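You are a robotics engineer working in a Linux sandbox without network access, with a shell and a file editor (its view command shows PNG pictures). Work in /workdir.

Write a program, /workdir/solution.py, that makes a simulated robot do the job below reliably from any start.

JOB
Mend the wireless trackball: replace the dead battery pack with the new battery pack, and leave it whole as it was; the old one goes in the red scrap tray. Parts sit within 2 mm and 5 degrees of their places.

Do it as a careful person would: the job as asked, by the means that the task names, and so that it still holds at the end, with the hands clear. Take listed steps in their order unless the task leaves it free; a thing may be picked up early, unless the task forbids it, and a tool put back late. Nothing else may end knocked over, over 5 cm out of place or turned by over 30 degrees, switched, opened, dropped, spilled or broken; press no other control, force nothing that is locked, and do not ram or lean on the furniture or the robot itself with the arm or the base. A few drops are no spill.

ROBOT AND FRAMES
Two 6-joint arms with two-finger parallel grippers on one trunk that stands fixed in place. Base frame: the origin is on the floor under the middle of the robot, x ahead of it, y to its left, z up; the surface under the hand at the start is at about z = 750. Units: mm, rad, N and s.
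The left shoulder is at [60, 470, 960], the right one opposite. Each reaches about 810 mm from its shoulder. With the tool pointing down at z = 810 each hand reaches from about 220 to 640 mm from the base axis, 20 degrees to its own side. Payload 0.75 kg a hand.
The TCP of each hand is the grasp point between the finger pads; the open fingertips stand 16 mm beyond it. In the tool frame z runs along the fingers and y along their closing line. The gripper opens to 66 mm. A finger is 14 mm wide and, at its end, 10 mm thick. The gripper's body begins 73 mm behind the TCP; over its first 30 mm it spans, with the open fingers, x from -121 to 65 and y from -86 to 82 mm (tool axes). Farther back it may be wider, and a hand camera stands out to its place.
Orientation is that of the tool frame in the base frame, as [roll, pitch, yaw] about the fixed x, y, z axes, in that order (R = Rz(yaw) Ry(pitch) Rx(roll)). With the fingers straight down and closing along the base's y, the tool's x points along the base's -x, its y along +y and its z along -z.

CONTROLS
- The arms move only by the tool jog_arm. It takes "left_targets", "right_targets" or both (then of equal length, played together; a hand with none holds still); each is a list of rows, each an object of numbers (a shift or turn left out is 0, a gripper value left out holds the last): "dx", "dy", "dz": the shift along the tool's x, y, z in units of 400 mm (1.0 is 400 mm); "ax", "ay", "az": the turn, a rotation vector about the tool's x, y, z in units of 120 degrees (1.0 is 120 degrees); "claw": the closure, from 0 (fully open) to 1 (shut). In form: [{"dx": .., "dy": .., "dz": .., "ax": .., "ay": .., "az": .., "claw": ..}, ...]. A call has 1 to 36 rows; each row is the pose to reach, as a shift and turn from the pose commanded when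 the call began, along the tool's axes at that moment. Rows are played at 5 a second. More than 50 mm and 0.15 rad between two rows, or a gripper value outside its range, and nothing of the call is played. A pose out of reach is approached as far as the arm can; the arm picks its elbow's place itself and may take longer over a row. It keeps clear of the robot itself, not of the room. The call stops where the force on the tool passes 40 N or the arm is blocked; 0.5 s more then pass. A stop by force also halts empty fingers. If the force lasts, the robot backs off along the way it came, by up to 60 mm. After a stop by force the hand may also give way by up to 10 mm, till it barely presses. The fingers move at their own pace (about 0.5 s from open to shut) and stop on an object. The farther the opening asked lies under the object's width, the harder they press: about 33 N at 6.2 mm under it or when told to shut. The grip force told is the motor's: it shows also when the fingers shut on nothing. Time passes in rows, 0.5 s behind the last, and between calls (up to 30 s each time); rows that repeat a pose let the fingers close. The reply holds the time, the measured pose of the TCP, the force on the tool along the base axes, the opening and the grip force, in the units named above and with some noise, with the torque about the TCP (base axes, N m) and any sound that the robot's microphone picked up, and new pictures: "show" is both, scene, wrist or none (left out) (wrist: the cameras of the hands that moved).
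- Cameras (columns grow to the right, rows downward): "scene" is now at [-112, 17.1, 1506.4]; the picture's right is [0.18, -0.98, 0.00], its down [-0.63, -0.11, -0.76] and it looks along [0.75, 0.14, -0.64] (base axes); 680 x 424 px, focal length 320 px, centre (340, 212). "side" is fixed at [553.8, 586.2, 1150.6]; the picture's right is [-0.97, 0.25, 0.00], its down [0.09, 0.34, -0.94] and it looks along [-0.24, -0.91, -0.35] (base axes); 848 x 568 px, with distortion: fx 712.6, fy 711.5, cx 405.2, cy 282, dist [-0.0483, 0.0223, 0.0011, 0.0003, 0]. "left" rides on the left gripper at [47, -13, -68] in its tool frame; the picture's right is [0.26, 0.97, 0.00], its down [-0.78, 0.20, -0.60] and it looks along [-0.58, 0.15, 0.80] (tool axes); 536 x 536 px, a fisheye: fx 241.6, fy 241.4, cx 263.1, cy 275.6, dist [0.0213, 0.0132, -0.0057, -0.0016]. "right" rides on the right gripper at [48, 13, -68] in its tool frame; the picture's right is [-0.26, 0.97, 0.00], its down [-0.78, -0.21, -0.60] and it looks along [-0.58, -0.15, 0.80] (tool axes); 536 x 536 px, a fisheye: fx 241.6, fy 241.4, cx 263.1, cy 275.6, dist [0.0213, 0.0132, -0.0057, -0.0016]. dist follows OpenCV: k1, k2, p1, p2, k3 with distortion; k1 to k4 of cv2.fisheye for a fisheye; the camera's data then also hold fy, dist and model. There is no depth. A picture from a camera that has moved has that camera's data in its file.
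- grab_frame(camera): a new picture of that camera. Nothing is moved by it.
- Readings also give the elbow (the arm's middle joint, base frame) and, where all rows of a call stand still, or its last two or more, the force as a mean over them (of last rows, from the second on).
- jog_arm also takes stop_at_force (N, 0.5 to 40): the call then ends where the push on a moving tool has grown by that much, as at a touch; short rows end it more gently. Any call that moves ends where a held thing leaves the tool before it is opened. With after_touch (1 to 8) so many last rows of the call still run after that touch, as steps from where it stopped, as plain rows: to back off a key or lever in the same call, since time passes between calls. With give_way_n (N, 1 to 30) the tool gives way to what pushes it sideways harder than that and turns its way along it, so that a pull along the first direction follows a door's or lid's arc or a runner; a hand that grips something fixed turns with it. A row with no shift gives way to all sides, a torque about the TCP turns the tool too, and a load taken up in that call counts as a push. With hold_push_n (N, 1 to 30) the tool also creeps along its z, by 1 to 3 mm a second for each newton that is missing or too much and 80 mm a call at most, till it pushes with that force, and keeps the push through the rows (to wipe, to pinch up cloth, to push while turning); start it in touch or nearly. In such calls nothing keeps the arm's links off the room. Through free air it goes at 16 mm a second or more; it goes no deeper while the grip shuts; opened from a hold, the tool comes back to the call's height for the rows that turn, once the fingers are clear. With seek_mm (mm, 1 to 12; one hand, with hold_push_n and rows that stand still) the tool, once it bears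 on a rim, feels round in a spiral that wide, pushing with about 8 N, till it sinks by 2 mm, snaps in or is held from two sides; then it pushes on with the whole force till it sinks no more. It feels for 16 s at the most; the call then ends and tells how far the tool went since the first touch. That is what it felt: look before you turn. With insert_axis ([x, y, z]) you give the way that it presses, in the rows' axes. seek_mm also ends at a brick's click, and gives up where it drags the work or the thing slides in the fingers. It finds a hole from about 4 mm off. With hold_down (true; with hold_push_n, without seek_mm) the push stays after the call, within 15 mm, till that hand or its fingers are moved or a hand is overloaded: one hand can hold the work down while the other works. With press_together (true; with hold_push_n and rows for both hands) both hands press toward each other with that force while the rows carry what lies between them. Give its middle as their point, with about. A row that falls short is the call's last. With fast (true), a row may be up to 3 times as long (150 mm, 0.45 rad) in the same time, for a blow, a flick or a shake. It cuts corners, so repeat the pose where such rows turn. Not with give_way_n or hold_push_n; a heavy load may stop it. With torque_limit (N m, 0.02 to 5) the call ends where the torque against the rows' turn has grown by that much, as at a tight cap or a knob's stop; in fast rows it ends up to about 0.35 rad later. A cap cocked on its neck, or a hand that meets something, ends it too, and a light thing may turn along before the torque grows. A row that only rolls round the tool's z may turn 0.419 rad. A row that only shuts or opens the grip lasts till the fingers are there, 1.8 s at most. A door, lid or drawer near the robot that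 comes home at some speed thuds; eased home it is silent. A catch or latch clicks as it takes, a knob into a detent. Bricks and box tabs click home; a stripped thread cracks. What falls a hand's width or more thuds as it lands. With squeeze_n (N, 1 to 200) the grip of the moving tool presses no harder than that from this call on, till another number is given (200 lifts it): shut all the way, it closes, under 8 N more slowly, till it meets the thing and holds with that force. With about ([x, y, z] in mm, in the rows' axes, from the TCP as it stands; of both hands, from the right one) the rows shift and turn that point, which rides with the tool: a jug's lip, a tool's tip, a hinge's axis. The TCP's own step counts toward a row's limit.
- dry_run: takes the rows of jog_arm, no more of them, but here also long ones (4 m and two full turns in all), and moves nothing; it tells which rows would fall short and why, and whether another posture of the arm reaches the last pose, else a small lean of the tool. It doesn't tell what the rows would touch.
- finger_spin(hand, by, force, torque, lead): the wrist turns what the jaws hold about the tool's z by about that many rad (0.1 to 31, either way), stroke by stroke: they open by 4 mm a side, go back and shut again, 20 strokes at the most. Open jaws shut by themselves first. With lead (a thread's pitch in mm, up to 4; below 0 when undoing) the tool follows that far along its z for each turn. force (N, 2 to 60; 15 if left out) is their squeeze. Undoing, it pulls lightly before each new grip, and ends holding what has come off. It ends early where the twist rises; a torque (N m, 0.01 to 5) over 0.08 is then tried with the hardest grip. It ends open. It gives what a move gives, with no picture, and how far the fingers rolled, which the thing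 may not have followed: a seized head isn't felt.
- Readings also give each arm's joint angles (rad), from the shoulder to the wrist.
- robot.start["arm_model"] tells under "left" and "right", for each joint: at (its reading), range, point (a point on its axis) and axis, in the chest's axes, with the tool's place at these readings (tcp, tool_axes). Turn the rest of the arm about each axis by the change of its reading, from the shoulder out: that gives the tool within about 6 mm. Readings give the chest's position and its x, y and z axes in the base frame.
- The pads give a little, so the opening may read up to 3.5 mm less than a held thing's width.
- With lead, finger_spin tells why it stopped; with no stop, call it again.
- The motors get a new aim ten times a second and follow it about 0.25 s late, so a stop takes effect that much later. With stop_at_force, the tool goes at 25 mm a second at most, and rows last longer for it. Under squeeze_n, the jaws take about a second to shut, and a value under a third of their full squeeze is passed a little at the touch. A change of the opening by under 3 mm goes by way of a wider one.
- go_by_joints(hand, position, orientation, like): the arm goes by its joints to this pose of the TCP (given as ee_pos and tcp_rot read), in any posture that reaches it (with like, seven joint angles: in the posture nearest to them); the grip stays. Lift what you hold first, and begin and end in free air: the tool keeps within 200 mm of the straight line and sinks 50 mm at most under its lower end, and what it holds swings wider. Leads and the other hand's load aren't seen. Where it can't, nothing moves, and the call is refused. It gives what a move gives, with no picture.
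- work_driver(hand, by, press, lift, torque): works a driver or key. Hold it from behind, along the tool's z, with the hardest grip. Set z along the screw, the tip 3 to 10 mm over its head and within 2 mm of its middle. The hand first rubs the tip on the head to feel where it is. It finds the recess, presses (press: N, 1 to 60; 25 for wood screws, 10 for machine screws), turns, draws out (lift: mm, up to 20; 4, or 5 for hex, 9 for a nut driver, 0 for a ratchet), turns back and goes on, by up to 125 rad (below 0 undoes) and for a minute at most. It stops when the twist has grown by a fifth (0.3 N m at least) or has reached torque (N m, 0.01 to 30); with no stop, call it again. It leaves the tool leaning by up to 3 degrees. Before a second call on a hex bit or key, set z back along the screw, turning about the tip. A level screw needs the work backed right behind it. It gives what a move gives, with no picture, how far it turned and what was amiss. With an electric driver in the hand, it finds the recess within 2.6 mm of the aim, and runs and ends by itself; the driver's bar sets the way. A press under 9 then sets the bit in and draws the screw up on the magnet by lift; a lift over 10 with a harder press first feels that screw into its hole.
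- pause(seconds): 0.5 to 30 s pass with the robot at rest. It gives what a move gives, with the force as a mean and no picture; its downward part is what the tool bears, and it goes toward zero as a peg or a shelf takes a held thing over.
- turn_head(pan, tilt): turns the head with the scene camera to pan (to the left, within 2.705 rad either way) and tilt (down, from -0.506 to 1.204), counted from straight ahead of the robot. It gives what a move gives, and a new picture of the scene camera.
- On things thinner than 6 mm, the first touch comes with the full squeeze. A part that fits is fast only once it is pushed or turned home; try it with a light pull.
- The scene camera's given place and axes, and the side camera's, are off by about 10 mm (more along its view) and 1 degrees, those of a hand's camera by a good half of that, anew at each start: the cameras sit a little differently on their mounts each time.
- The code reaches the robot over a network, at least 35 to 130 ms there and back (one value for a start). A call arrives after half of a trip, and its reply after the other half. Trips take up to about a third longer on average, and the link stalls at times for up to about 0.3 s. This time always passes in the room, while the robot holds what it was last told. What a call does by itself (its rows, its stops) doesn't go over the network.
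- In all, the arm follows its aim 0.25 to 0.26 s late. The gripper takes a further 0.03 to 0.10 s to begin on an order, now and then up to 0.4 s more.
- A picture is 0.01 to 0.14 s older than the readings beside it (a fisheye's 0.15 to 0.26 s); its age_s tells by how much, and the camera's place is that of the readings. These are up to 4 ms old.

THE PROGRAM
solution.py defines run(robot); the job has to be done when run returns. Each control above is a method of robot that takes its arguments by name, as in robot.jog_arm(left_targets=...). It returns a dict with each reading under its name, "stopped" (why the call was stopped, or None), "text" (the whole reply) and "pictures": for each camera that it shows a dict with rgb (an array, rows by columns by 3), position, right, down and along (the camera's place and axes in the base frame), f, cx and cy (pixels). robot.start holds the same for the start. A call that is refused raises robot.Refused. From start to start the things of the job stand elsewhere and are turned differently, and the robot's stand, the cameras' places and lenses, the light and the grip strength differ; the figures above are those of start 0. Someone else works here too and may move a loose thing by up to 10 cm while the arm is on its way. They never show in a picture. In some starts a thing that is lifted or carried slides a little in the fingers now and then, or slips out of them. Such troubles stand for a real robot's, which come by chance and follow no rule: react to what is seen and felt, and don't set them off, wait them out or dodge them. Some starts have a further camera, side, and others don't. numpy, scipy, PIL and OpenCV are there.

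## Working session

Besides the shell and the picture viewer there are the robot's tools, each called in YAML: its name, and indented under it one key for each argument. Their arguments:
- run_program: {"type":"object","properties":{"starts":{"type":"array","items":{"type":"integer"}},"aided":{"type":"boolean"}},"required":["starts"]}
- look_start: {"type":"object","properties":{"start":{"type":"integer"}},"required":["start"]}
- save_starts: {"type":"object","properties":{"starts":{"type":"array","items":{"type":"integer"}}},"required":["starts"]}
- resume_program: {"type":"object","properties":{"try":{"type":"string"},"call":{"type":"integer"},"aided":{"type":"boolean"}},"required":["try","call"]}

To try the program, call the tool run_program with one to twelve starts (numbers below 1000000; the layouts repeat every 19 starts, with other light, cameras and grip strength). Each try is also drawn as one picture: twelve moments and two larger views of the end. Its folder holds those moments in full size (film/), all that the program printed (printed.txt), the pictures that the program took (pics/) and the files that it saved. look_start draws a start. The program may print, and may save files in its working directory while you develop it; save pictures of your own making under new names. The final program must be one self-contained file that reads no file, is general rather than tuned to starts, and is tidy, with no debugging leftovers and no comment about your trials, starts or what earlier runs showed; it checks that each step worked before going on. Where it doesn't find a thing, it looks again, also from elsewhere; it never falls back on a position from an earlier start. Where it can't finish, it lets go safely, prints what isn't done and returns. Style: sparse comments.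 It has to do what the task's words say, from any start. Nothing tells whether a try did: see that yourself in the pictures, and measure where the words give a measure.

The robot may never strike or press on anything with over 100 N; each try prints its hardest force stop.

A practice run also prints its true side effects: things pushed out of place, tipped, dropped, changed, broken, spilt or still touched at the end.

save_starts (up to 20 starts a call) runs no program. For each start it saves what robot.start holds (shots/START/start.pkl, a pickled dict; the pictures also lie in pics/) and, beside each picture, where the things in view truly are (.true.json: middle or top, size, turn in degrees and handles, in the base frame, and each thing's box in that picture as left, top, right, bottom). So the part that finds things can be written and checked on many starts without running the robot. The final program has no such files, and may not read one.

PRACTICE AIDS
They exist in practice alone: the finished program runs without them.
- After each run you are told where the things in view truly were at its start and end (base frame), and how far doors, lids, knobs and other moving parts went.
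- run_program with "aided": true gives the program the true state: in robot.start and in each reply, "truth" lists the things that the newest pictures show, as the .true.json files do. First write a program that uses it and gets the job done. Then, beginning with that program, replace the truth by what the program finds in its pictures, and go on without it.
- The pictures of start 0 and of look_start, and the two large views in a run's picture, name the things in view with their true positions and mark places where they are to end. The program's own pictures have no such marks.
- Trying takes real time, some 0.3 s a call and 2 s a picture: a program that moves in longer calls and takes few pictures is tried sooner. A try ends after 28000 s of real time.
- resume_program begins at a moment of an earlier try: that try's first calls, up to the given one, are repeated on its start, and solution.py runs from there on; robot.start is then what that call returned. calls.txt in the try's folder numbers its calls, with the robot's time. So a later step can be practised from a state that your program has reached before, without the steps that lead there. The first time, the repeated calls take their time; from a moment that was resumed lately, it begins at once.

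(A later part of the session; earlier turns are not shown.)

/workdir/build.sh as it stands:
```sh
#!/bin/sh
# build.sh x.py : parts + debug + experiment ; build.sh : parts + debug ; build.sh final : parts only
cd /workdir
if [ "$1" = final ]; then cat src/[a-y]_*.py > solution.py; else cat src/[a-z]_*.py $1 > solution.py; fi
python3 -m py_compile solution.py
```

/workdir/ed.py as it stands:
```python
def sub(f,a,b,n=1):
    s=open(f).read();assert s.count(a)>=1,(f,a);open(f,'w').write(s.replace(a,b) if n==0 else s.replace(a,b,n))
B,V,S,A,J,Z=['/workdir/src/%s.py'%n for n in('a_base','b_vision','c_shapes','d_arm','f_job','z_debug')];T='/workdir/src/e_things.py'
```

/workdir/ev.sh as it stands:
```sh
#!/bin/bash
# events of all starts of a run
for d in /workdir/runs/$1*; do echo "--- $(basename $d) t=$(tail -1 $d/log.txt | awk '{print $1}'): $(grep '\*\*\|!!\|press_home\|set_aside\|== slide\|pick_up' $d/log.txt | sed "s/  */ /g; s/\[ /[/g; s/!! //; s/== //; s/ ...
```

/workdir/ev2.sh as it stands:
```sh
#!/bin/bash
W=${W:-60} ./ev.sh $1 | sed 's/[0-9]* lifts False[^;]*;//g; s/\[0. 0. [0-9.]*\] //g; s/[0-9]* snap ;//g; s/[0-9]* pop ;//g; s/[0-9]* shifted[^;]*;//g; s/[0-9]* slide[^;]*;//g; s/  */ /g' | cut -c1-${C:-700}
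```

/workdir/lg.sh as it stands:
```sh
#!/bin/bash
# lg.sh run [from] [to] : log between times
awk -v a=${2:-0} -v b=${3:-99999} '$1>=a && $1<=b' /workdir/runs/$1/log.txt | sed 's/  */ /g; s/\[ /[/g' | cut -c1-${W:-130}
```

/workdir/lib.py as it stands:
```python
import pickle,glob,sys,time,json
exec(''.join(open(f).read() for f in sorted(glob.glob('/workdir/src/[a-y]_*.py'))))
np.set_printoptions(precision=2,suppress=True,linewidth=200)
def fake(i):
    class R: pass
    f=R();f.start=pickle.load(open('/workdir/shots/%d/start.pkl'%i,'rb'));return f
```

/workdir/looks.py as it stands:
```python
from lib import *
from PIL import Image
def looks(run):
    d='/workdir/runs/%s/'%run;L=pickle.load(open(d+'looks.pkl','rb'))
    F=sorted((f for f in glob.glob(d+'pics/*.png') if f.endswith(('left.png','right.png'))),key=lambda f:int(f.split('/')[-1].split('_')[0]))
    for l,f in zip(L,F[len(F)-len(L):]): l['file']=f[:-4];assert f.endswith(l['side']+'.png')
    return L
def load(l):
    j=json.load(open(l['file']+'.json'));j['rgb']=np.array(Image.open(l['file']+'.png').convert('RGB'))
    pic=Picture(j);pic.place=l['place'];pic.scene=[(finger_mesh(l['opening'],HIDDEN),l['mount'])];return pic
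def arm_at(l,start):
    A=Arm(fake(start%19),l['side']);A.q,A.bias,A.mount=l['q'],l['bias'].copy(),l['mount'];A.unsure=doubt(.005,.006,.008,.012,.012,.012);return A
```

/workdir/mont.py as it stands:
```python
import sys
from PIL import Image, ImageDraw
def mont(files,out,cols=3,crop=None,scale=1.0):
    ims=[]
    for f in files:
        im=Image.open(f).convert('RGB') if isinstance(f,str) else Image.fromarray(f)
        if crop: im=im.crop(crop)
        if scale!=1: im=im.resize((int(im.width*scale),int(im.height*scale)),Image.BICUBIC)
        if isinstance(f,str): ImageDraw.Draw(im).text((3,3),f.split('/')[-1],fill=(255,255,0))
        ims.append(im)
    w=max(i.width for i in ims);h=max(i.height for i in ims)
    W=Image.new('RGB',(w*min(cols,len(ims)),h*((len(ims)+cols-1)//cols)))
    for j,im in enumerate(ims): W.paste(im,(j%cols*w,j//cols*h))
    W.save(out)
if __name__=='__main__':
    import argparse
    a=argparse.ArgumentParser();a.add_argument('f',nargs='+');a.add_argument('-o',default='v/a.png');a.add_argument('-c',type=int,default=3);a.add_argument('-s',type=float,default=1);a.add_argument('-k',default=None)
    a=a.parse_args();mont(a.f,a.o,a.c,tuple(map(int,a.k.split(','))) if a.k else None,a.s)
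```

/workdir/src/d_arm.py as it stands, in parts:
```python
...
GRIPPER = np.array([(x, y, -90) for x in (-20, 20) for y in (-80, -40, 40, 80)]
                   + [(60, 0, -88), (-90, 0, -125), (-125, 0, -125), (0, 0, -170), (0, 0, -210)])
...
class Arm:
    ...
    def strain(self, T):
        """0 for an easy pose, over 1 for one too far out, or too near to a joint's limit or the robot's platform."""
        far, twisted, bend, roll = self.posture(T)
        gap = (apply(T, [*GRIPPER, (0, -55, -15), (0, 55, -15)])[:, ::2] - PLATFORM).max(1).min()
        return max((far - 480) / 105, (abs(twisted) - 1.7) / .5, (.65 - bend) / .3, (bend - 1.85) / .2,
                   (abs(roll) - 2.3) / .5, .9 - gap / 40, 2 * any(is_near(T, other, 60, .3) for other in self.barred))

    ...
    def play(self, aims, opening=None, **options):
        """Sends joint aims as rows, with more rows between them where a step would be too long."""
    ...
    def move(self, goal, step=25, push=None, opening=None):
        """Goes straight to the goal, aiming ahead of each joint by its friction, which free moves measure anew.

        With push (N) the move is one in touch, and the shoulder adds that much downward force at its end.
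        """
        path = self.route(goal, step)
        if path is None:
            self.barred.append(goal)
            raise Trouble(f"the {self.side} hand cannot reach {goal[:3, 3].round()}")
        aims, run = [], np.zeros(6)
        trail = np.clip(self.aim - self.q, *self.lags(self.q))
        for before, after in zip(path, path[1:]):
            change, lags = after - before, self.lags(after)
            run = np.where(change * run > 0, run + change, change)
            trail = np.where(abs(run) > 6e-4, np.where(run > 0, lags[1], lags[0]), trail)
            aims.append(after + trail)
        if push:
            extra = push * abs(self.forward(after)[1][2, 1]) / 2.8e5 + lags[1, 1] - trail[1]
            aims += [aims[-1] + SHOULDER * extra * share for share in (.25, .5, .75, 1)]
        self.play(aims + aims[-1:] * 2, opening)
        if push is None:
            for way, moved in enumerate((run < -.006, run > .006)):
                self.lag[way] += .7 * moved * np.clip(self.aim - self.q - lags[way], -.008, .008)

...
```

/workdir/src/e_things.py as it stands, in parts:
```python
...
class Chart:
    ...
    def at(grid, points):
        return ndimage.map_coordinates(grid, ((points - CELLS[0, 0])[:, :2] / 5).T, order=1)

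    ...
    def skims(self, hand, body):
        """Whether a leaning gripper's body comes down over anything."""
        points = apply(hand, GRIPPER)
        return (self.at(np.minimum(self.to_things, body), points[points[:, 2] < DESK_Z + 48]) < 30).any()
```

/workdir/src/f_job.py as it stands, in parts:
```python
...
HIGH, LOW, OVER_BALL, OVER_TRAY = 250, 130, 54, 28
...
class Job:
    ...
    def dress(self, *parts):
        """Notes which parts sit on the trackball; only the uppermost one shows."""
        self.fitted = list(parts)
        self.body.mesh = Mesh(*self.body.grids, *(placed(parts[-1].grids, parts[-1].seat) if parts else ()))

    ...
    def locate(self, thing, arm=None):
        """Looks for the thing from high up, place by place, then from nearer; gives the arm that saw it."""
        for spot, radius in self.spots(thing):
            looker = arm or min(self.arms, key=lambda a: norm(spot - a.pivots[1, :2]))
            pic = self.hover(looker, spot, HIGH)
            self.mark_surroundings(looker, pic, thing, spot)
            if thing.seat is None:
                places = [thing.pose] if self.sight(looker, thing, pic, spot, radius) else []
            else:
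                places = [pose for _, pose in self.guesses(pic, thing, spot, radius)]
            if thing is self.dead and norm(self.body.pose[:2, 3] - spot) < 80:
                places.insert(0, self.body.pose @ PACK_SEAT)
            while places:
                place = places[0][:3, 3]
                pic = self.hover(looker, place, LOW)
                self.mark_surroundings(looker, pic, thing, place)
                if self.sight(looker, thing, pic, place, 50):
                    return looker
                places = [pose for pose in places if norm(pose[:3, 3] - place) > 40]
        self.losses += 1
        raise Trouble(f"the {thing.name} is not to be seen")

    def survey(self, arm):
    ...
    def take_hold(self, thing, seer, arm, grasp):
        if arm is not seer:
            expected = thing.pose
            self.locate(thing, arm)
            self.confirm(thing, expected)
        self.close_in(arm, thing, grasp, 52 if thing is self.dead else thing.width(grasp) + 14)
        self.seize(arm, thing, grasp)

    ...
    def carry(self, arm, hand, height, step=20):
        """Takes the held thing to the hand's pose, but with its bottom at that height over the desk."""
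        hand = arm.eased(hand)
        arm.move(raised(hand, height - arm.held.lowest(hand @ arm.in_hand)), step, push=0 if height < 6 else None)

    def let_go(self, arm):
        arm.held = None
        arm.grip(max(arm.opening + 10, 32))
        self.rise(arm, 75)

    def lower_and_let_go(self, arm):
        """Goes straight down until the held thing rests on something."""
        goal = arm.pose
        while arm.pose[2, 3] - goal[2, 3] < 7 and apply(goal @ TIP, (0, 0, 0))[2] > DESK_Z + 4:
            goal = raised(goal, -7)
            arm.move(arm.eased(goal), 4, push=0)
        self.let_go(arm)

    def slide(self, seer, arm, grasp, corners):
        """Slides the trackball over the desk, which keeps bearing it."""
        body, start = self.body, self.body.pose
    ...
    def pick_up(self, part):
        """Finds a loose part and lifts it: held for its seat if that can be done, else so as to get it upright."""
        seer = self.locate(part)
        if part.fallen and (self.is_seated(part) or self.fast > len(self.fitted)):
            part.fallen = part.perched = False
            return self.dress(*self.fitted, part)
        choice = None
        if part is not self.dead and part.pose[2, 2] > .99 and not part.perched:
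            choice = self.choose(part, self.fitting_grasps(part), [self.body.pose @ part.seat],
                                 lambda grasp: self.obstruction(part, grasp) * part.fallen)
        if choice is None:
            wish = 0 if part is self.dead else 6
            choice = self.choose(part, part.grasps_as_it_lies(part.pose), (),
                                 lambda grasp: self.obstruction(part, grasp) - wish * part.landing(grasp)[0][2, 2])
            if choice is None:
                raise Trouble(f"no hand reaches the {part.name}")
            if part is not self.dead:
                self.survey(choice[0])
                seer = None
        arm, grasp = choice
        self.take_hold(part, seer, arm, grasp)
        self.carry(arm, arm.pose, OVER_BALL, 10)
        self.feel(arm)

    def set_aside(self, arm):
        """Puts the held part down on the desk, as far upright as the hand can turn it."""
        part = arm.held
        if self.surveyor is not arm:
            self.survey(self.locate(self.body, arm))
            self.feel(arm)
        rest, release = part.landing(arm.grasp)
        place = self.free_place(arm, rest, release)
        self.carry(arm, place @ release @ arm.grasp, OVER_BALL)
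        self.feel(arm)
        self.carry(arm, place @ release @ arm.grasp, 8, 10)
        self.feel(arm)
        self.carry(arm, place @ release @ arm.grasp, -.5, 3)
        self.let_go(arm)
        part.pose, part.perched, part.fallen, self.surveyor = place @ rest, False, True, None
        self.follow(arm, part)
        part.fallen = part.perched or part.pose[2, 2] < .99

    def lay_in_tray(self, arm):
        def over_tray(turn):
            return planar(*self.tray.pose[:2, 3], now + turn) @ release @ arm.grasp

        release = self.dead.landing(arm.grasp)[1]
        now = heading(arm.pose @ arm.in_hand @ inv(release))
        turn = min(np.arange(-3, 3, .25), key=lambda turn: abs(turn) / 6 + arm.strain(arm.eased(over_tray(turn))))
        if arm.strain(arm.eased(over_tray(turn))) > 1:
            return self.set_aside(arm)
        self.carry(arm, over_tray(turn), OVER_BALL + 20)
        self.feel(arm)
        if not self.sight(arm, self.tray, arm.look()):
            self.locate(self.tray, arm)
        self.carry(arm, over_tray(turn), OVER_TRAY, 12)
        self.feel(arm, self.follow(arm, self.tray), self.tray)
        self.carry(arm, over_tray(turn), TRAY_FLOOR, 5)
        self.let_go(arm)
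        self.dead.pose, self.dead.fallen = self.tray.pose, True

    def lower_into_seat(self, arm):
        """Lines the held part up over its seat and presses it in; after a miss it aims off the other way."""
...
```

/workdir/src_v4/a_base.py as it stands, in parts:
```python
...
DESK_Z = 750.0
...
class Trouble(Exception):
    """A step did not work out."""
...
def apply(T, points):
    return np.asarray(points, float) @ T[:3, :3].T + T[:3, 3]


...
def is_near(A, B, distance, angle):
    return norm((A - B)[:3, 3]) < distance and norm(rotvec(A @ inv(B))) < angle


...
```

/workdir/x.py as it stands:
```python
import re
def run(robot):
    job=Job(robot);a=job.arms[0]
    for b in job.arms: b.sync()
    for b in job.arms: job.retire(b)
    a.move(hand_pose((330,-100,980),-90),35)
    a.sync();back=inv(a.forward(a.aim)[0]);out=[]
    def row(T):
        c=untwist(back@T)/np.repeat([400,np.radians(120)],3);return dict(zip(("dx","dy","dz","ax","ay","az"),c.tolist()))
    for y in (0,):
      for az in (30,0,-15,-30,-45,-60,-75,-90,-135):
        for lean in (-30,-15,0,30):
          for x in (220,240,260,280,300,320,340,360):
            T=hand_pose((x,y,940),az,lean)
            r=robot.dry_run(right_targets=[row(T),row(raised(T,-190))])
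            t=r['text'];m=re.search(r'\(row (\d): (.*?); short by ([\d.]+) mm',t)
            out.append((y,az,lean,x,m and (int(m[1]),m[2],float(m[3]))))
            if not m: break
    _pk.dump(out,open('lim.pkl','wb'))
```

View /workdir/v/a.png

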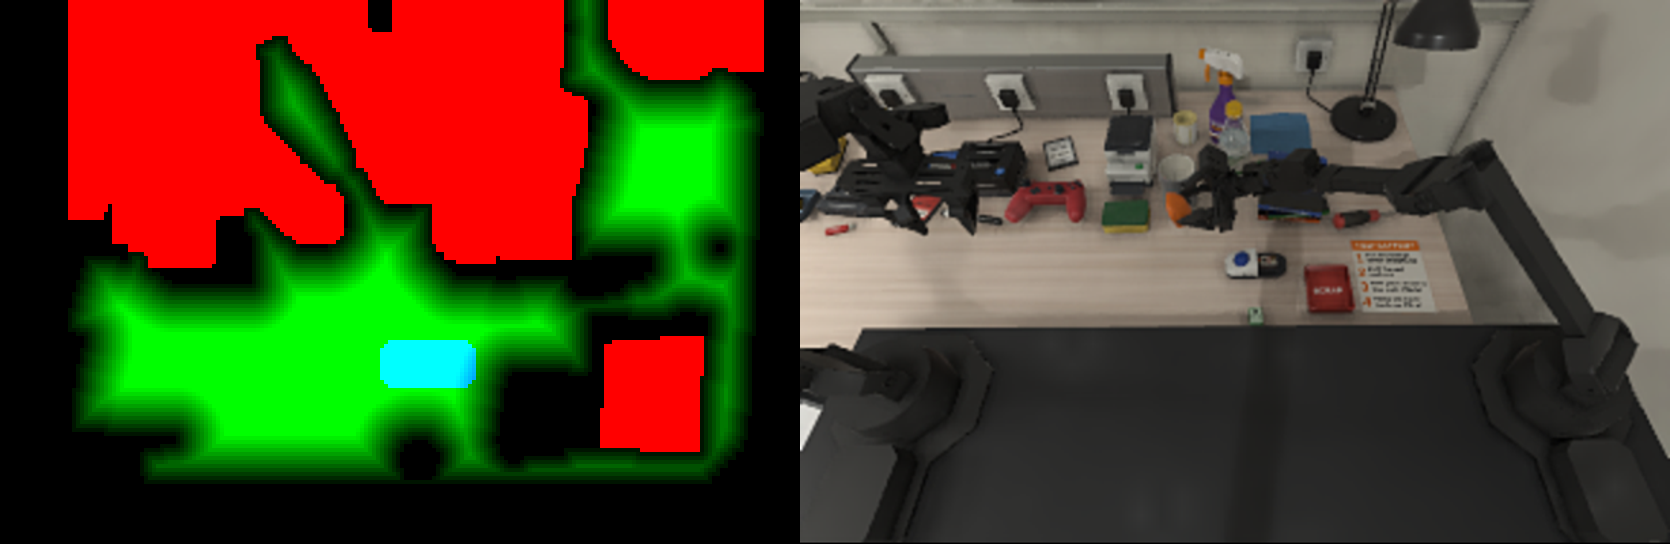

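```bash
cd /workdir; python3 - <<'E'
from ed import *
sub(T,'''        """Whether a leaning gripper's body comes down over anything."""
        points = apply(hand, GRIPPER)
        return (self.at(np.minimum(self.to_things, body), points[points[:, 2] < DESK_Z + 48]) < 30).any()
''','''        """Whether a leaning gripper's body comes down close to anything."""
        points = apply(hand, GRIPPER)
        return any((self.at(gaps, points[points[:, 2] < DESK_Z + height]) < least).any()
                   for gaps, height, least in ((self.to_things, 48, 30), (body, 60, 30), (self.to_tall, 100, 70)))
''')
sub(A,'''        self.play(aims + aims[-1:] * 2, opening)
        if push is None:
''','''        way_back = aims[::-1] + [self.aim] * 3
        self.play(aims + aims[-1:] * 2, opening)
        if push is None and norm((self.pose - goal)[:3, 3]) > 18:
            self.barred.append(goal)
            self.play(way_back)
            raise Trouble(f"something is in the {self.side} hand's way")
        if push is None:
''')
sub(J,'''        self.let_go(arm)
        part.pose, part.perched, part.fallen, self.surveyor = place @ rest, False, True, None
''','''        part.pose, part.perched, part.fallen, self.surveyor = place @ rest, False, True, None
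        self.let_go(arm)
''')
sub(J,'''        self.let_go(arm)
        self.dead.pose, self.dead.fallen = self.tray.pose, True
''','''        self.dead.pose, self.dead.fallen = self.tray.pose, True
        self.let_go(arm)
''')
sub(J,'''                self.let_go(arm)
                part.fallen = part.perched = False
                self.dress(*self.fitted, part)
''','''                part.fallen = part.perched = False
                self.dress(*self.fitted, part)
                self.let_go(arm)
''')
sub(J,'''        self.losses += 1
''','''        self.losses += 1
        thing.fallen = thing.seat is not None
''')
E
./build.sh x_flip.py; W=150 ./lg.sh 055_start11 301 366 | grep 'cover\|==\|TROUBLE\|grip\|feel\|landing' | grep -v search | head -30
```

```text
 301.6 feel [-0.2 8.5 -6.6] [179. 60. -91.] q 0.95 #83
 301.6 !! landing [0. 0. 12.] [-10. 0. 0.]
 301.6 == set_aside right
 306.7 feel [-0.2 8.4 -6.7] [179. 60. -91.] q 0.96 #84
 308.8 feel [-0.2 8.4 -6.7] [179. 60. -91.] q 0.12 #85
 312.4 grip r (66.1,) 65.9 [476.6 111.8 776.5]
 314.2 sight r cover NONE q [0.27, 0.56, 0.52] #87 1.5s b [0 10 -16 -34 4 -46]
 314.2 ** TROUBLE the cover is not where it was
 314.2 == recover
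 314.2 == pick_up cover
 314.2 == locate cover
 328.3 sight l cover [477. 131.6 777.8] [-41. -1. -51.] perched q [0.19, 0.95, 0.72] #90 1.3s b [0 7 -12 -42 7 -3]
 328.3 == survey left
 338.2 == locate cover left
 344.5 sight l cover [476.9 132.1 778.2] [-41. -2. -52.] perched q [0.95] #94 0.0s b [0 7 -12 -42 7 -3]
 349.2 sight l cover [475.3 131.4 776.8] [-43. 1. -50.] perched q [0.95] #96 0.0s b [0 7 -12 -42 7 -3]
 351.7 sight l cover [476.4 130.7 776.9] [-40. 2. -50.] perched q [0.95] #98 0.0s b [0 7 -12 -42 7 -3]
 354.3 sight l cover [476.7 130.8 776.4] [-40. 1. -50.] perched q [0.95] #100 0.1s b [0 7 -12 -42 7 -3]
 360.4 grip l (0, 25) 56.9 [478.3 131.1 781. ]
 362.5 feel [0.1 10.3 -6.5] [-179. -40. 89.] q 0.98 #101
 362.5 !! landing [0. 0. 12.] [-10. 0. 0.]
 362.5 == set_aside left
 365.6 feel [-0. 10.2 -6.4] [-179. -40. 89.] q 0.98 #102
```

```bash
cd /workdir; python3 mont.py runs/055_start11/fit08[457].jpg runs/055_start11/fit094.jpg -c 4 -s 1
```

```text
(no output)
```

View /workdir/v/a.png

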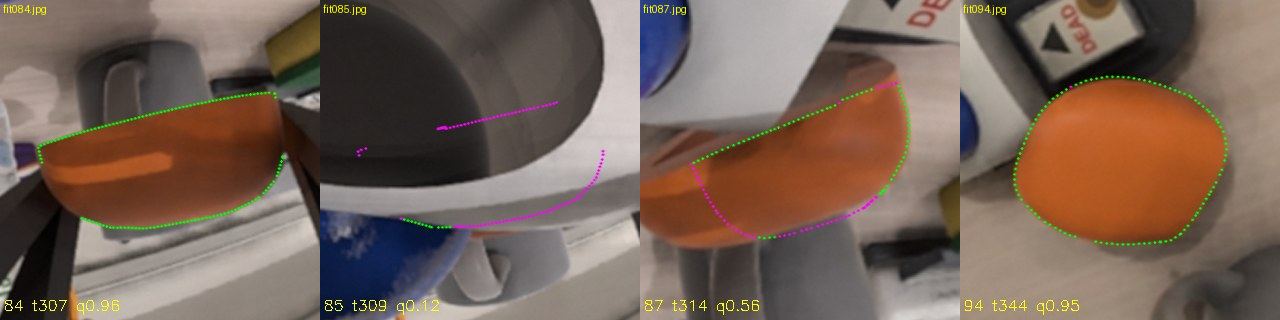

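```bash
cd /workdir; W=100 ./lg.sh 055_start11 225 330 | grep 'sight . trackball\|free place\|survey\|set_aside' | awk '{print $1,$2,$3,$4,$5,$6,$10}' | tr '\n' ';'; echo;  W=120 ./lg.sh 055_start11 300 315 | grep move
```

```text
226.7 sight r trackball [394. 51.6 0.;231.7 sight r trackball [392.6 52.9 0.;233.6 sight r trackball [394.2 52. 0.;238.0 sight r trackball [393.3 54. 0.;239.6 sight r trackball [395.6 53.2 0.;249.3 == set_aside right   ;249.3 free place [320.6 -36.8 750. 43.];260.9 sight r trackball [390.2 54.5 0.;268.8 sight r trackball [394.4 50.5 0.;272.3 sight r trackball [393. 53. -178.];272.3 == survey right   ;281.9 sight r trackball [393.2 52.5 0.;285.4 sight r trackball [391.5 53.6 0.;289.1 sight r trackball [390.8 52.6 0.;291.5 sight r trackball [388.2 52.3 0.;294.2 sight r trackball [387. 51.5 0.;301.6 == set_aside right   ;301.6 free place [477. 111.5 750. -55.];314.2 sight r trackball NONE q b;325.0 sight l trackball NONE q #88;328.3 sight l trackball NONE q #89;328.3 == survey left   ;
 301.6 move r [324.1 -38.7 826.8] err [-1. -0. -8.5] [-0.6 0.5 -0.3] Fz -4.0 op 56.3 
 306.7 move r [474.7 106.4 823.8] err [0.5 -3.3 -0.4] [-0.4 0. -0.2] Fz 3.0 op 56.3 
 308.8 move r [476.7 110.6 782.9] err [2.6 0.9 4.9] [0.1 -0.4 -0.3] Fz 7.0 op 56.1 
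 310.9 move r [477.5 112.4 781.7] err [3.4 2.7 12.1] [0.5 -1.3 0.2] Fz 10.0 op 56.1 push 0
 314.2 move r [477.2 113. 825.8] err [0.6 1.2 0.8] [0.4 0.2 -0.1] Fz -5.0 op 65.9 
```

```bash
cd /workdir; W=100 ./lg.sh 055_start11 330 400 | grep 'sight . trackball' | head -12 | cut -c1-70; python3 - <<'E'
from looks import *
L=[l for l in looks('055_start11') if 290<l['t']<315]
print([(round(l['t']),l['file'].split('/')[-1]) for l in L])
import os;os.system('python3 mont.py %s -c 3 -s .7'%' '.join(l['file']+'.png' for l in L[-6:]))
E
```

```text
 341.0 sight l trackball NONE q [0.0, 0.19, 0.14] #92 0.6s b [0 7 -12 
 344.5 sight l trackball NONE q [0.0, 0.24, 0.24] #93 0.7s b [0 7 -12 
 349.2 sight l trackball NONE q [0.01, 0.07, 0.07] #95 0.7s b [0 7 -12
 351.7 sight l trackball NONE q [0.08, 0.15, 0.09] #97 0.7s b [0 7 -12
 354.3 sight l trackball NONE q [0.07, 0.15, 0.15] #99 0.9s b [0 7 -12
 372.7 sight l trackball NONE q [0.0] #104 0.4s b [0 7 -12 -42 7 -3]
 383.3 sight r trackball [427.7 104.5 750. ] [0. 0. -178.] q [0.05, 0.
 385.7 sight r trackball [430.5 104.4 750. ] [0. 0. -178.] q [0.95] #1
 392.1 sight l trackball [426.7 114.4 750. ] [0. 0. -176.] q [0.88] #1
 394.0 sight l trackball [429.7 116.1 750. ] [0. 0. -176.] q [0.9] #11
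 396.1 sight l trackball [428.8 115.6 750. ] [0. 0. -176.] q [0.88] #1
 398.2 sight l trackball [429.9 116.2 750. ] [0. 0. -176.] q [0.92] #1
[(292, '226_right'), (294, '228_right'), (302, '234_right'), (307, '236_right'), (309, '238_right'), (314, '242_right')]
```

View /workdir/v/a.png

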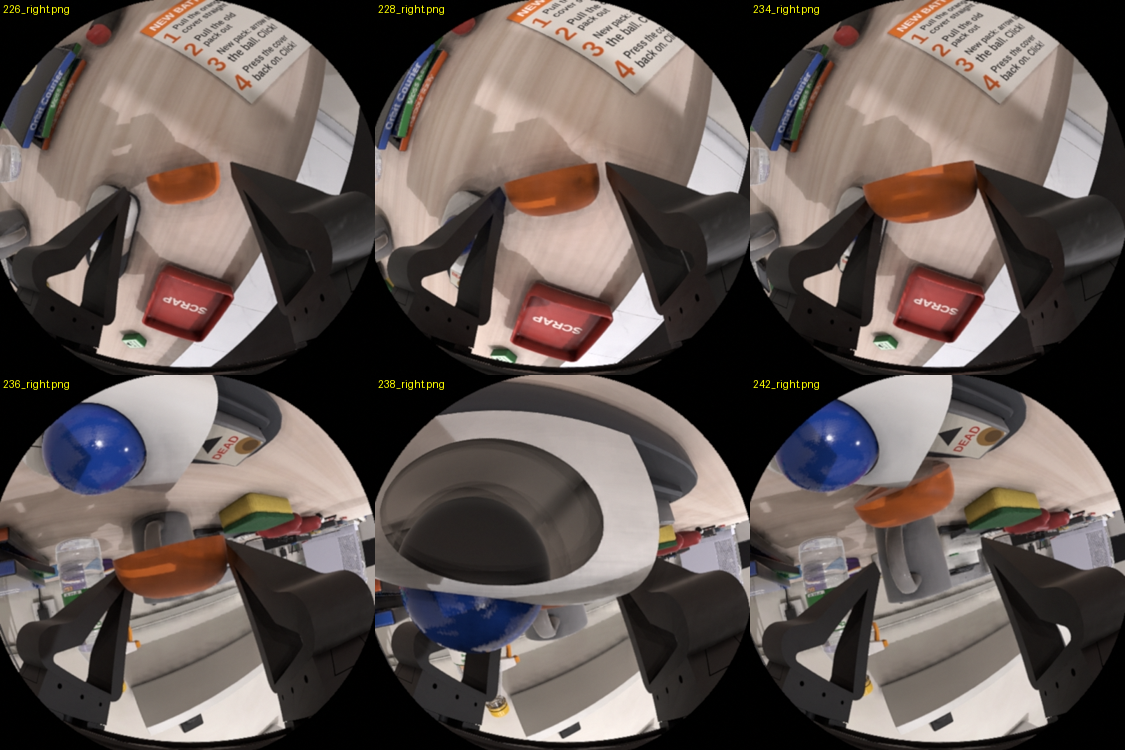

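```bash
cd /workdir; python3 - <<'E'
from ed import *
sub(J,'''        self.take_hold(part, seer, arm, grasp)
        self.carry(arm, arm.pose, OVER_BALL, 10)
''','''        self.take_hold(part, seer, arm, grasp)
        self.carry(arm, arm.pose, OVER_BALL + 5 + 20 * part.fallen, 10)
''')
sub(J,'''        self.carry(arm, place @ release @ arm.grasp, OVER_BALL)
''','''        self.carry(arm, place @ release @ arm.grasp, OVER_BALL + 20 * part.fallen)
''')
sub(A,'is_near(T, other, 60, .3)','is_near(T, other, 80, .3)')
E
./build.sh x_flip.py
```

```text
(no output)
```

run_program:
  starts: [10,11,12,13,14]

```text
start 10: the program ran to its end; ended at 654 s after 412 calls; force stops 0; side effects: none; picture: runs/056_start10/film.png
truly, at the start (base frame, mm): wireless trackball middle [346.0, -65.0, 772.0], turned -131.0 degrees; new battery pack middle [231.0, -43.0, 757.0], turned -88.0 degrees; palm cover middle [323.0, -45.0, 775.0], turned -131.0 degrees; red scrap tray top [290.0, -185.0, 754.0], turned -90.0 degrees; instruction card middle [327.0, -317.0, 751.0], turned -91.0 degrees; scrap tray middle [290.0, -185.0, 760.0], turned -90.0 degrees; cross screwdriver middle [475.0, -315.0, 765.0], turned -76.0 degrees; lid middle [570.0, -5.0, 960.0], turned -90.0 degrees; mug middle [510.0, 95.0, 797.0], turned -150.0 degrees; water bottle middle [570.0, -5.0, 856.0], turned -90.0 degrees; game case middle [550.0, -136.0, 785.0], turned -101.0 degrees; game case middle [550.0, -133.0, 771.0], turned -84.0 degrees; game case middle [550.0, -130.0, 757.0], turned -95.0 degrees; sponge middle [468.0, 225.0, 766.0]; print button middle [582.0, 204.0, 803.0], slid to -0.0 (shut 0.0, open 2.0); desk lamp middle [701.0, -340.0, 978.0], turned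 -90.0 degrees
truly, at the end (base frame, mm): wireless trackball middle [344.0, -61.0, 772.0], turned -134.0 degrees; new battery pack middle [327.0, -44.0, 765.0], turned -134.0 degrees; palm cover middle [322.0, -40.0, 775.0], turned -134.0 degrees; dead battery pack middle [291.0, -184.0, 761.0], turned 46.0 degrees; red scrap tray top [290.0, -185.0, 754.0], turned -90.0 degrees; instruction card middle [327.0, -317.0, 751.0], turned -91.0 degrees; scrap tray middle [290.0, -185.0, 760.0], turned -90.0 degrees; cross screwdriver middle [475.0, -315.0, 765.0], turned -76.0 degrees; red game controller right stick middle [521.0, 369.0, 801.0], turned to 0.0 degrees (shut -22.0, open 22.0); red game controller direction pad middle [520.0, 421.0, 794.0], slid to -0.0 (shut 0.0, open 2.0); red game controller middle [507.0, 395.0, 771.0], turned -90.0 degrees; red game controller left stick middle [544.0, 447.0, 796.0], turned to 0.0 degrees (shut -22.0, open 22.0); sponge middle [468.0, 225.0, 766.0]; marker pen middle [475.0, 560.0, 759.0], turned -102.0 degrees; print button middle [582.0, 204.0, 803.0], slid to -0.0 (shut 0.0, open 2.0); drive duplicator middle [600.0, 550.0, 779.0], turned -90.0 degrees
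truly, parts that move: print button slides from 0 (shut) to 2 (open) mm: -0 at the start, -0 to -0 on the way, -0 at the end; red game controller right stick turns from -22 (shut) to 22 (open) degrees: 0 at the start, 0 to 0 on the way, 0 at the end; red game controller direction pad slides from 0 (shut) to 2 (open) mm: -0 at the start, -0 to -0 on the way, -0 at the end; red game controller button 3 slides from 0 (shut) to 2 (open) mm: -0 at the start, -0 to -0 on the way, -0 at the end; red game controller left stick turns from -22 (shut) to 22 (open) degrees: 0 at the start, 0 to 0 on the way, 0 at the end; red game controller button 4 slides from 0 (shut) to 2 (open) mm: -0 at the start, -0 to -0 on the way, -0 at the end; red game controller button 2 slides from 0 (shut) to 2 (open) mm: -0 at the start, -0 to -0 on the way, -0 at the end; label printer lid turns from 0 (shut) to 105 (open) degrees: -0 at the start, -0 to -0 on the way, -0 at the end
While taking off the cover: the right arm fell short
While taking off the cover: the right hand cannot reach [327. 155. 832.]
While taking off the cover: the right hand cannot reach [417.  95. 832.]
While taking off the cover: the right hand cannot reach [357.  65. 832.]
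While taking off the cover: the right hand cannot reach [ 411. -201.  832.]
While taking off the cover: the right hand cannot reach [ 396. -141.  832.]
While taking off the cover: the right hand cannot reach [267. 155. 832.]
While taking off the cover: the right hand cannot reach [417. -55. 832.]
While taking off the cover: the right hand cannot reach [402.   5. 832.]
While taking off the cover: the right hand cannot reach [329.  92. 778.]
While taking off the cover: the cover has turned
Done.

start 11: the program ran to its end; ended at 537 s after 361 calls; force stops 0; side effects: none; picture: runs/056_start11/film.png
truly, at the start (base frame, mm): wireless trackball middle [326.0, -31.0, 772.0], turned -54.0 degrees; new battery pack middle [303.0, 225.0, 757.0], turned -38.0 degrees; palm cover middle [301.0, -49.0, 775.0], turned -54.0 degrees; red scrap tray top [267.0, 99.0, 754.0], turned 3.0 degrees; instruction card middle [349.0, -232.0, 751.0], turned -110.0 degrees; cross screwdriver middle [525.0, -265.0, 765.0], turned -76.0 degrees; game case middle [600.0, -86.0, 785.0], turned -101.0 degrees; game case middle [600.0, -83.0, 771.0], turned -84.0 degrees; lid middle [620.0, 45.0, 960.0], turned -90.0 degrees; game case middle [600.0, -80.0, 757.0], turned -95.0 degrees; scrap tray middle [267.0, 99.0, 760.0], turned 3.0 degrees; sponge middle [518.0, 275.0, 766.0]; mug middle [560.0, 145.0, 797.0], turned -150.0 degrees; water bottle middle [620.0, 45.0, 856.0], turned -90.0 degrees; print button middle [632.0, 254.0, 803.0], slid to -0.0 (shut 0.0, open 2.0); red game controller button 2 middle [591.0, 382.0, 789.0], slid to -0.0 (shut 0.0, open 2.0)
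truly, at the end (base frame, mm): wireless trackball middle [330.0, -32.0, 772.0], turned -56.0 degrees; new battery pack middle [310.0, -45.0, 765.0], turned -56.0 degrees; palm cover middle [305.0, -49.0, 775.0], turned -56.0 degrees; dead battery pack middle [266.0, 99.0, 761.0], turned 138.0 degrees; red scrap tray top [267.0, 99.0, 754.0], turned 3.0 degrees; instruction card middle [349.0, -232.0, 751.0], turned -110.0 degrees; sponge middle [518.0, 275.0, 766.0]; red game controller right stick middle [571.0, 419.0, 801.0], turned to 0.0 degrees (shut -22.0, open 22.0); cross screwdriver middle [525.0, -265.0, 765.0], turned -76.0 degrees; red game controller direction pad middle [570.0, 471.0, 794.0], slid to -0.0 (shut 0.0, open 2.0); scrap tray middle [267.0, 99.0, 760.0], turned 3.0 degrees; red game controller middle [557.0, 445.0, 771.0], turned -90.0 degrees; red game controller left stick middle [594.0, 497.0, 796.0], turned to 0.0 degrees (shut -22.0, open 22.0); marker pen middle [525.0, 610.0, 759.0], turned -102.0 degrees; clone button middle [610.0, 550.0, 811.0], slid to -0.0 (shut 0.0, open 2.0)
truly, parts that move: print button slides from 0 (shut) to 2 (open) mm: -0 at the start, -0 to -0 on the way, -0 at the end; red game controller button 2 slides from 0 (shut) to 2 (open) mm: -0 at the start, -0 to -0 on the way, -0 at the end; red game controller right stick turns from -22 (shut) to 22 (open) degrees: 0 at the start, 0 to 0 on the way, 0 at the end; red game controller button 1 slides from 0 (shut) to 2 (open) mm: -0 at the start, -0 to -0 on the way, -0 at the end; label printer lid turns from 0 (shut) to 105 (open) degrees: -0 at the start, -0 to -0 on the way, -0 at the end; red game controller left stick turns from -22 (shut) to 22 (open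) degrees: 0 at the start, 0 to 0 on the way, 0 at the end; red game controller right shoulder button slides from 0 (shut) to 2 (open) mm: -0 at the start, -0 to -0 on the way, -0 at the end; red game controller right trigger button slides from 0 (shut) to 4 (open) mm: -0 at the start, -0 to -0 on the way, -0 at the end
While taking off the cover: the cover is not where it was
Done.

start 12: the program ran to its end; ended at 561 s after 356 calls; force stops 0; side effects: none; picture: runs/056_start12/film.png
truly, at the start (base frame, mm): wireless trackball middle [297.0, 78.0, 772.0], turned -96.0 degrees; new battery pack middle [413.0, -62.0, 757.0], turned 47.0 degrees; palm cover middle [266.0, 81.0, 775.0], turned -96.0 degrees; red scrap tray top [290.0, -135.0, 754.0], turned -90.0 degrees; scrap tray middle [290.0, -135.0, 760.0], turned -90.0 degrees; lid middle [570.0, 45.0, 960.0], turned -90.0 degrees; sponge middle [468.0, 275.0, 766.0]; mug middle [510.0, 145.0, 797.0], turned -150.0 degrees; print button middle [582.0, 254.0, 803.0], slid to -0.0 (shut 0.0, open 2.0); instruction card middle [308.0, -302.0, 751.0], turned -89.0 degrees; water bottle middle [570.0, 45.0, 856.0], turned -90.0 degrees; cross screwdriver middle [475.0, -265.0, 765.0], turned -76.0 degrees; game case middle [550.0, -86.0, 785.0], turned -101.0 degrees; red game controller button 3 middle [530.0, 393.0, 791.0], slid to -0.0 (shut 0.0, open 2.0); red game controller button 2 middle [541.0, 382.0, 789.0], slid to -0.0 (shut 0.0, open 2.0); red game controller right stick middle [521.0, 419.0, 801.0], turned to 0.0 degrees (shut -22.0, open 22.0)
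truly, at the end (base frame, mm): wireless trackball middle [300.0, 82.0, 772.0], turned -96.0 degrees; new battery pack middle [277.0, 85.0, 765.0], turned -96.0 degrees; palm cover middle [270.0, 85.0, 775.0], turned -95.0 degrees; dead battery pack middle [292.0, -144.0, 761.0], turned 177.0 degrees; red scrap tray top [290.0, -135.0, 754.0], turned -90.0 degrees; instruction card middle [308.0, -302.0, 751.0], turned -89.0 degrees; red game controller right stick middle [521.0, 419.0, 801.0], turned to 0.0 degrees (shut -22.0, open 22.0); sponge middle [468.0, 275.0, 766.0]; red game controller direction pad middle [520.0, 471.0, 794.0], slid to -0.0 (shut 0.0, open 2.0); red game controller middle [507.0, 445.0, 771.0], turned -90.0 degrees; cross screwdriver middle [475.0, -265.0, 765.0], turned -76.0 degrees; red game controller left stick middle [544.0, 497.0, 796.0], turned to 0.0 degrees (shut -22.0, open 22.0); scrap tray middle [290.0, -135.0, 760.0], turned -90.0 degrees; red game controller right trigger button middle [562.0, 396.0, 760.0], slid to -0.0 (shut 0.0, open 4.0); marker pen middle [475.0, 610.0, 759.0], turned -102.0 degrees; print button middle [582.0, 254.0, 803.0], slid to -0.0 (shut 0.0, open 2.0)
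truly, parts that move: print button slides from 0 (shut) to 2 (open) mm: -0 at the start, -0 to -0 on the way, -0 at the end; red game controller button 3 slides from 0 (shut) to 2 (open) mm: -0 at the start, -0 to -0 on the way, -0 at the end; red game controller button 2 slides from 0 (shut) to 2 (open) mm: -0 at the start, -0 to -0 on the way, -0 at the end; red game controller right stick turns from -22 (shut) to 22 (open) degrees: 0 at the start, 0 to 0 on the way, 0 at the end; red game controller button 1 slides from 0 (shut) to 2 (open) mm: -0 at the start, -0 to -0 on the way, -0 at the end; label printer lid turns from 0 (shut) to 105 (open) degrees: -0 at the start, -0 to -0 on the way, -0 at the end; red game controller direction pad slides from 0 (shut) to 2 (open) mm: -0 at the start, -0 to -0 on the way, -0 at the end; red game controller left stick turns from -22 (shut) to 22 (open) degrees: 0 at the start, 0 to 0 on the way, 0 at the end
Done.

start 13: the program ran to its end; ended at 536 s after 361 calls; force stops 0; side effects: none; picture: runs/056_start13/film.png
truly, at the start (base frame, mm): wireless trackball middle [406.0, -59.0, 772.0], turned -104.0 degrees; new battery pack middle [269.0, -28.0, 757.0], turned 163.0 degrees; palm cover middle [376.0, -52.0, 775.0], turned -104.0 degrees; red scrap tray top [340.0, -185.0, 754.0], turned -90.0 degrees; scrap tray middle [340.0, -185.0, 760.0], turned -90.0 degrees; instruction card middle [363.0, -328.0, 751.0], turned -95.0 degrees; cross screwdriver middle [525.0, -315.0, 765.0], turned -76.0 degrees; lid middle [620.0, -5.0, 960.0], turned -90.0 degrees; game case middle [600.0, -136.0, 785.0], turned -101.0 degrees; game case middle [600.0, -133.0, 771.0], turned -84.0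 degrees; game case middle [600.0, -130.0, 757.0], turned -95.0 degrees; mug middle [560.0, 95.0, 797.0], turned -150.0 degrees; water bottle middle [620.0, -5.0, 856.0], turned -90.0 degrees; sponge middle [518.0, 225.0, 766.0]
truly, at the end (base frame, mm): wireless trackball middle [401.0, -59.0, 772.0], turned -102.0 degrees; new battery pack middle [377.0, -54.0, 765.0], turned -101.0 degrees; palm cover middle [371.0, -53.0, 775.0], turned -101.0 degrees; dead battery pack middle [340.0, -183.0, 761.0], turned 12.0 degrees; red scrap tray top [340.0, -185.0, 754.0], turned -90.0 degrees; instruction card middle [363.0, -328.0, 751.0], turned -95.0 degrees; scrap tray middle [340.0, -185.0, 760.0], turned -90.0 degrees; cross screwdriver middle [525.0, -315.0, 765.0], turned -76.0 degrees; red game controller right stick middle [571.0, 369.0, 801.0], turned to 0.0 degrees (shut -22.0, open 22.0); red game controller middle [557.0, 395.0, 771.0], turned -90.0 degrees; sponge middle [518.0, 225.0, 766.0]; marker pen middle [525.0, 560.0, 759.0], turned -102.0 degrees; red game controller left stick middle [594.0, 447.0, 796.0], turned to 0.0 degrees (shut -22.0, open 22.0)
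truly, parts that move: red game controller right stick turns from -22 (shut) to 22 (open) degrees: 0 at the start, 0 to 0 on the way, 0 at the end; red game controller left stick turns from -22 (shut) to 22 (open) degrees: 0 at the start, 0 to 0 on the way, 0 at the end; red game controller direction pad slides from 0 (shut) to 2 (open) mm: -0 at the start, -0 to -0 on the way, -0 at the end; print button slides from 0 (shut) to 2 (open) mm: -0 at the start, -0 to -0 on the way, -0 at the end; red game controller button 2 slides from 0 (shut) to 2 (open) mm: -0 at the start, -0 to -0 on the way, -0 at the end; label printer lid turns from 0 (shut) to 105 (open) degrees: -0 at the start, -0 to -0 on the way, -0 at the end; red game controller button 3 slides from 0 (shut) to 2 (open) mm: -0 at the start, -0 to -0 on the way, -0 at the end; red game controller button 4 slides from 0 (shut) to 2 (open) mm: -0 at the start, -0 to -0 on the way, -0 at the end
Done.

start 14: the program ran to its end; ended at 581 s after 397 calls; force stops 0; side effects: none; picture: runs/056_start14/film.png
truly, at the start (base frame, mm): wireless trackball middle [420.0, -36.0, 772.0], turned -96.0 degrees; new battery pack middle [431.0, 93.0, 757.0], turned -172.0 degrees; palm cover middle [390.0, -33.0, 775.0], turned -96.0 degrees; red scrap tray top [288.0, -97.0, 754.0], turned -177.0 degrees; scrap tray middle [288.0, -97.0, 760.0], turned -177.0 degrees; lid middle [620.0, -5.0, 960.0], turned -90.0 degrees; instruction card middle [343.0, -358.0, 751.0], turned -90.0 degrees; mug middle [560.0, 95.0, 797.0], turned -150.0 degrees; sponge middle [518.0, 225.0, 766.0]; cross screwdriver middle [525.0, -315.0, 765.0], turned -76.0 degrees; game case middle [600.0,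 -136.0, 785.0], turned -101.0 degrees; water bottle middle [620.0, -5.0, 856.0], turned -90.0 degrees; game case middle [600.0, -133.0, 771.0], turned -84.0 degrees; game case middle [600.0, -130.0, 757.0], turned -95.0 degrees
truly, at the end (base frame, mm): wireless trackball middle [423.0, -39.0, 772.0], turned -98.0 degrees; new battery pack middle [399.0, -36.0, 765.0], turned -98.0 degrees; palm cover middle [393.0, -35.0, 775.0], turned -98.0 degrees; dead battery pack middle [287.0, -97.0, 761.0], turned 43.0 degrees; red scrap tray top [288.0, -97.0, 754.0], turned -177.0 degrees; instruction card middle [343.0, -358.0, 751.0], turned -90.0 degrees; cross screwdriver middle [525.0, -315.0, 765.0], turned -76.0 degrees; red game controller right stick middle [571.0, 369.0, 801.0], turned to 0.0 degrees (shut -22.0, open 22.0); scrap tray middle [288.0, -97.0, 760.0], turned -177.0 degrees; sponge middle [518.0, 225.0, 766.0]; red game controller middle [557.0, 395.0, 771.0], turned -90.0 degrees; marker pen middle [525.0, 560.0, 759.0], turned -102.0 degrees; red game controller left stick middle [594.0, 447.0, 796.0], turned to 0.0 degrees (shut -22.0, open 22.0)
truly, parts that move: red game controller right stick turns from -22 (shut) to 22 (open) degrees: 0 at the start, 0 to 0 on the way, 0 at the end; red game controller direction pad slides from 0 (shut) to 2 (open) mm: -0 at the start, -0 to -0 on the way, -0 at the end; red game controller left stick turns from -22 (shut) to 22 (open) degrees: 0 at the start, 0 to 0 on the way, 0 at the end; clone button slides from 0 (shut) to 2 (open) mm: -0 at the start, -0 to -0 on the way, -0 at the end; duplicator power switch turns from -9 (shut) to 9 (open) degrees: -9 at the start, -9 to -9 on the way, -9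 at the end; label printer lid turns from 0 (shut) to 105 (open) degrees: -0 at the start, -0 to -0 on the way, -0 at the end; print button slides from 0 (shut) to 2 (open) mm: -0 at the start, -0 to -0 on the way, -0 at the end; red game controller button 2 slides from 0 (shut) to 2 (open) mm: -0 at the start, -0 to -0 on the way, -0 at the end
Done.
```

```bash
cd /workdir; ./ev2.sh 056
```

```text
--- 056_start10 t=654.5: 117 landing [-70. 0. 0.]; 117 set_aside right; 126 ** TROUBLE the right arm fell short; 126 landing [-67. 0. 0.]; 126 set_aside right; 126 ** TROUBLE the right hand cannot reach [327. 155. 832.]; 126 landing [-67. 0. 0.]; 126 set_aside right; 126 ** TROUBLE the right hand cannot reach [417. 95. 832.]; 126 landing [-67. 0. 0.]; 126 set_aside right; 126 ** TROUBLE the right hand cannot reach [357. 65. 832.]; 126 landing [-67. 0. 0.]; 126 set_aside right; 126 ** TROUBLE the right hand cannot reach [411. -201. 832.; 126 landing [-67. 0. 0.]; 126 set_aside right; 126 ** TROUBLE the right hand cannot reach [396. -141. 832.; 126 landing [-67. 0. 0.]; 126 set_aside right; 12
--- 056_start11 t=536.5: 131 landing [-71. -0. -0.]; 131 set_aside left; 142 pick_up cover; 183 landing [180. 0. -0.]; 183 set_aside left; 197 FLIPPED [381.6 204.1 764.4] [162. -0. 1.]; 197 pick_up cover; 240 landing [-109. 0. -0.]; 240 set_aside left; 256 ** TROUBLE the cover is not where it was; 256 pick_up cover; 297 landing [-10. -0. 0.]; 297 set_aside left; 385 pick_up new pack; 425 press_home new pack; 436 pick_up cover; 
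--- 056_start12 t=560.7: 127 landing [-69. 0. -0.]; 127 set_aside left; 139 pick_up cover; 184 landing [179. -0. -0.]; 184 set_aside left; 197 FLIPPED [366.8 279.5 764.4] [162. 0. 128.]; 197 pick_up cover; 242 landing [-110. 0. 0.]; 242 set_aside left; 259 pick_up cover; 304 landing [-11. -0. 0.]; 304 set_aside left; 398 pick_up new pack; 444 press_home new pack; 467 pick_up cover; 
--- 056_start13 t=536.2: 117 landing [-69. 0. -0.]; 117 set_aside right; 132 pick_up cover; 175 landing [-165. 0. -0.]; 175 set_aside left; 191 FLIPPED [295.8 55.1 764.4] [162. 0. -47.]; 191 pick_up cover; 233 landing [-104. 0. 0.]; 233 set_aside left; 245 pick_up cover; 287 landing [-10. -0. -0.]; 287 set_aside left; 374 pick_up new pack; 416 press_home new pack; 429 pick_up cover; 
--- 056_start14 t=580.9: 116 landing [-69. -0. 0.]; 116 set_aside right; 128 pick_up cover; 168 landing [-179. -0. -0.]; 168 set_aside right; 182 FLIPPED [312. 124.3 764.4] [162. -0. -178.]; 182 pick_up cover; 224 landing [-110. 0. -0.]; 224 set_aside left; 236 pick_up cover; 284 landing [-10. 0. -0.]; 284 set_aside right; 370 pick_up new pack; 409 unsuited [-1.3 -0. -1.2] [-180. -18. -179.]; 409 landing [0. 0. -0.]; 409 set_aside left; 425 pick_up new pack; 476 press_home new pack; 488 pick_up cover; 
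```

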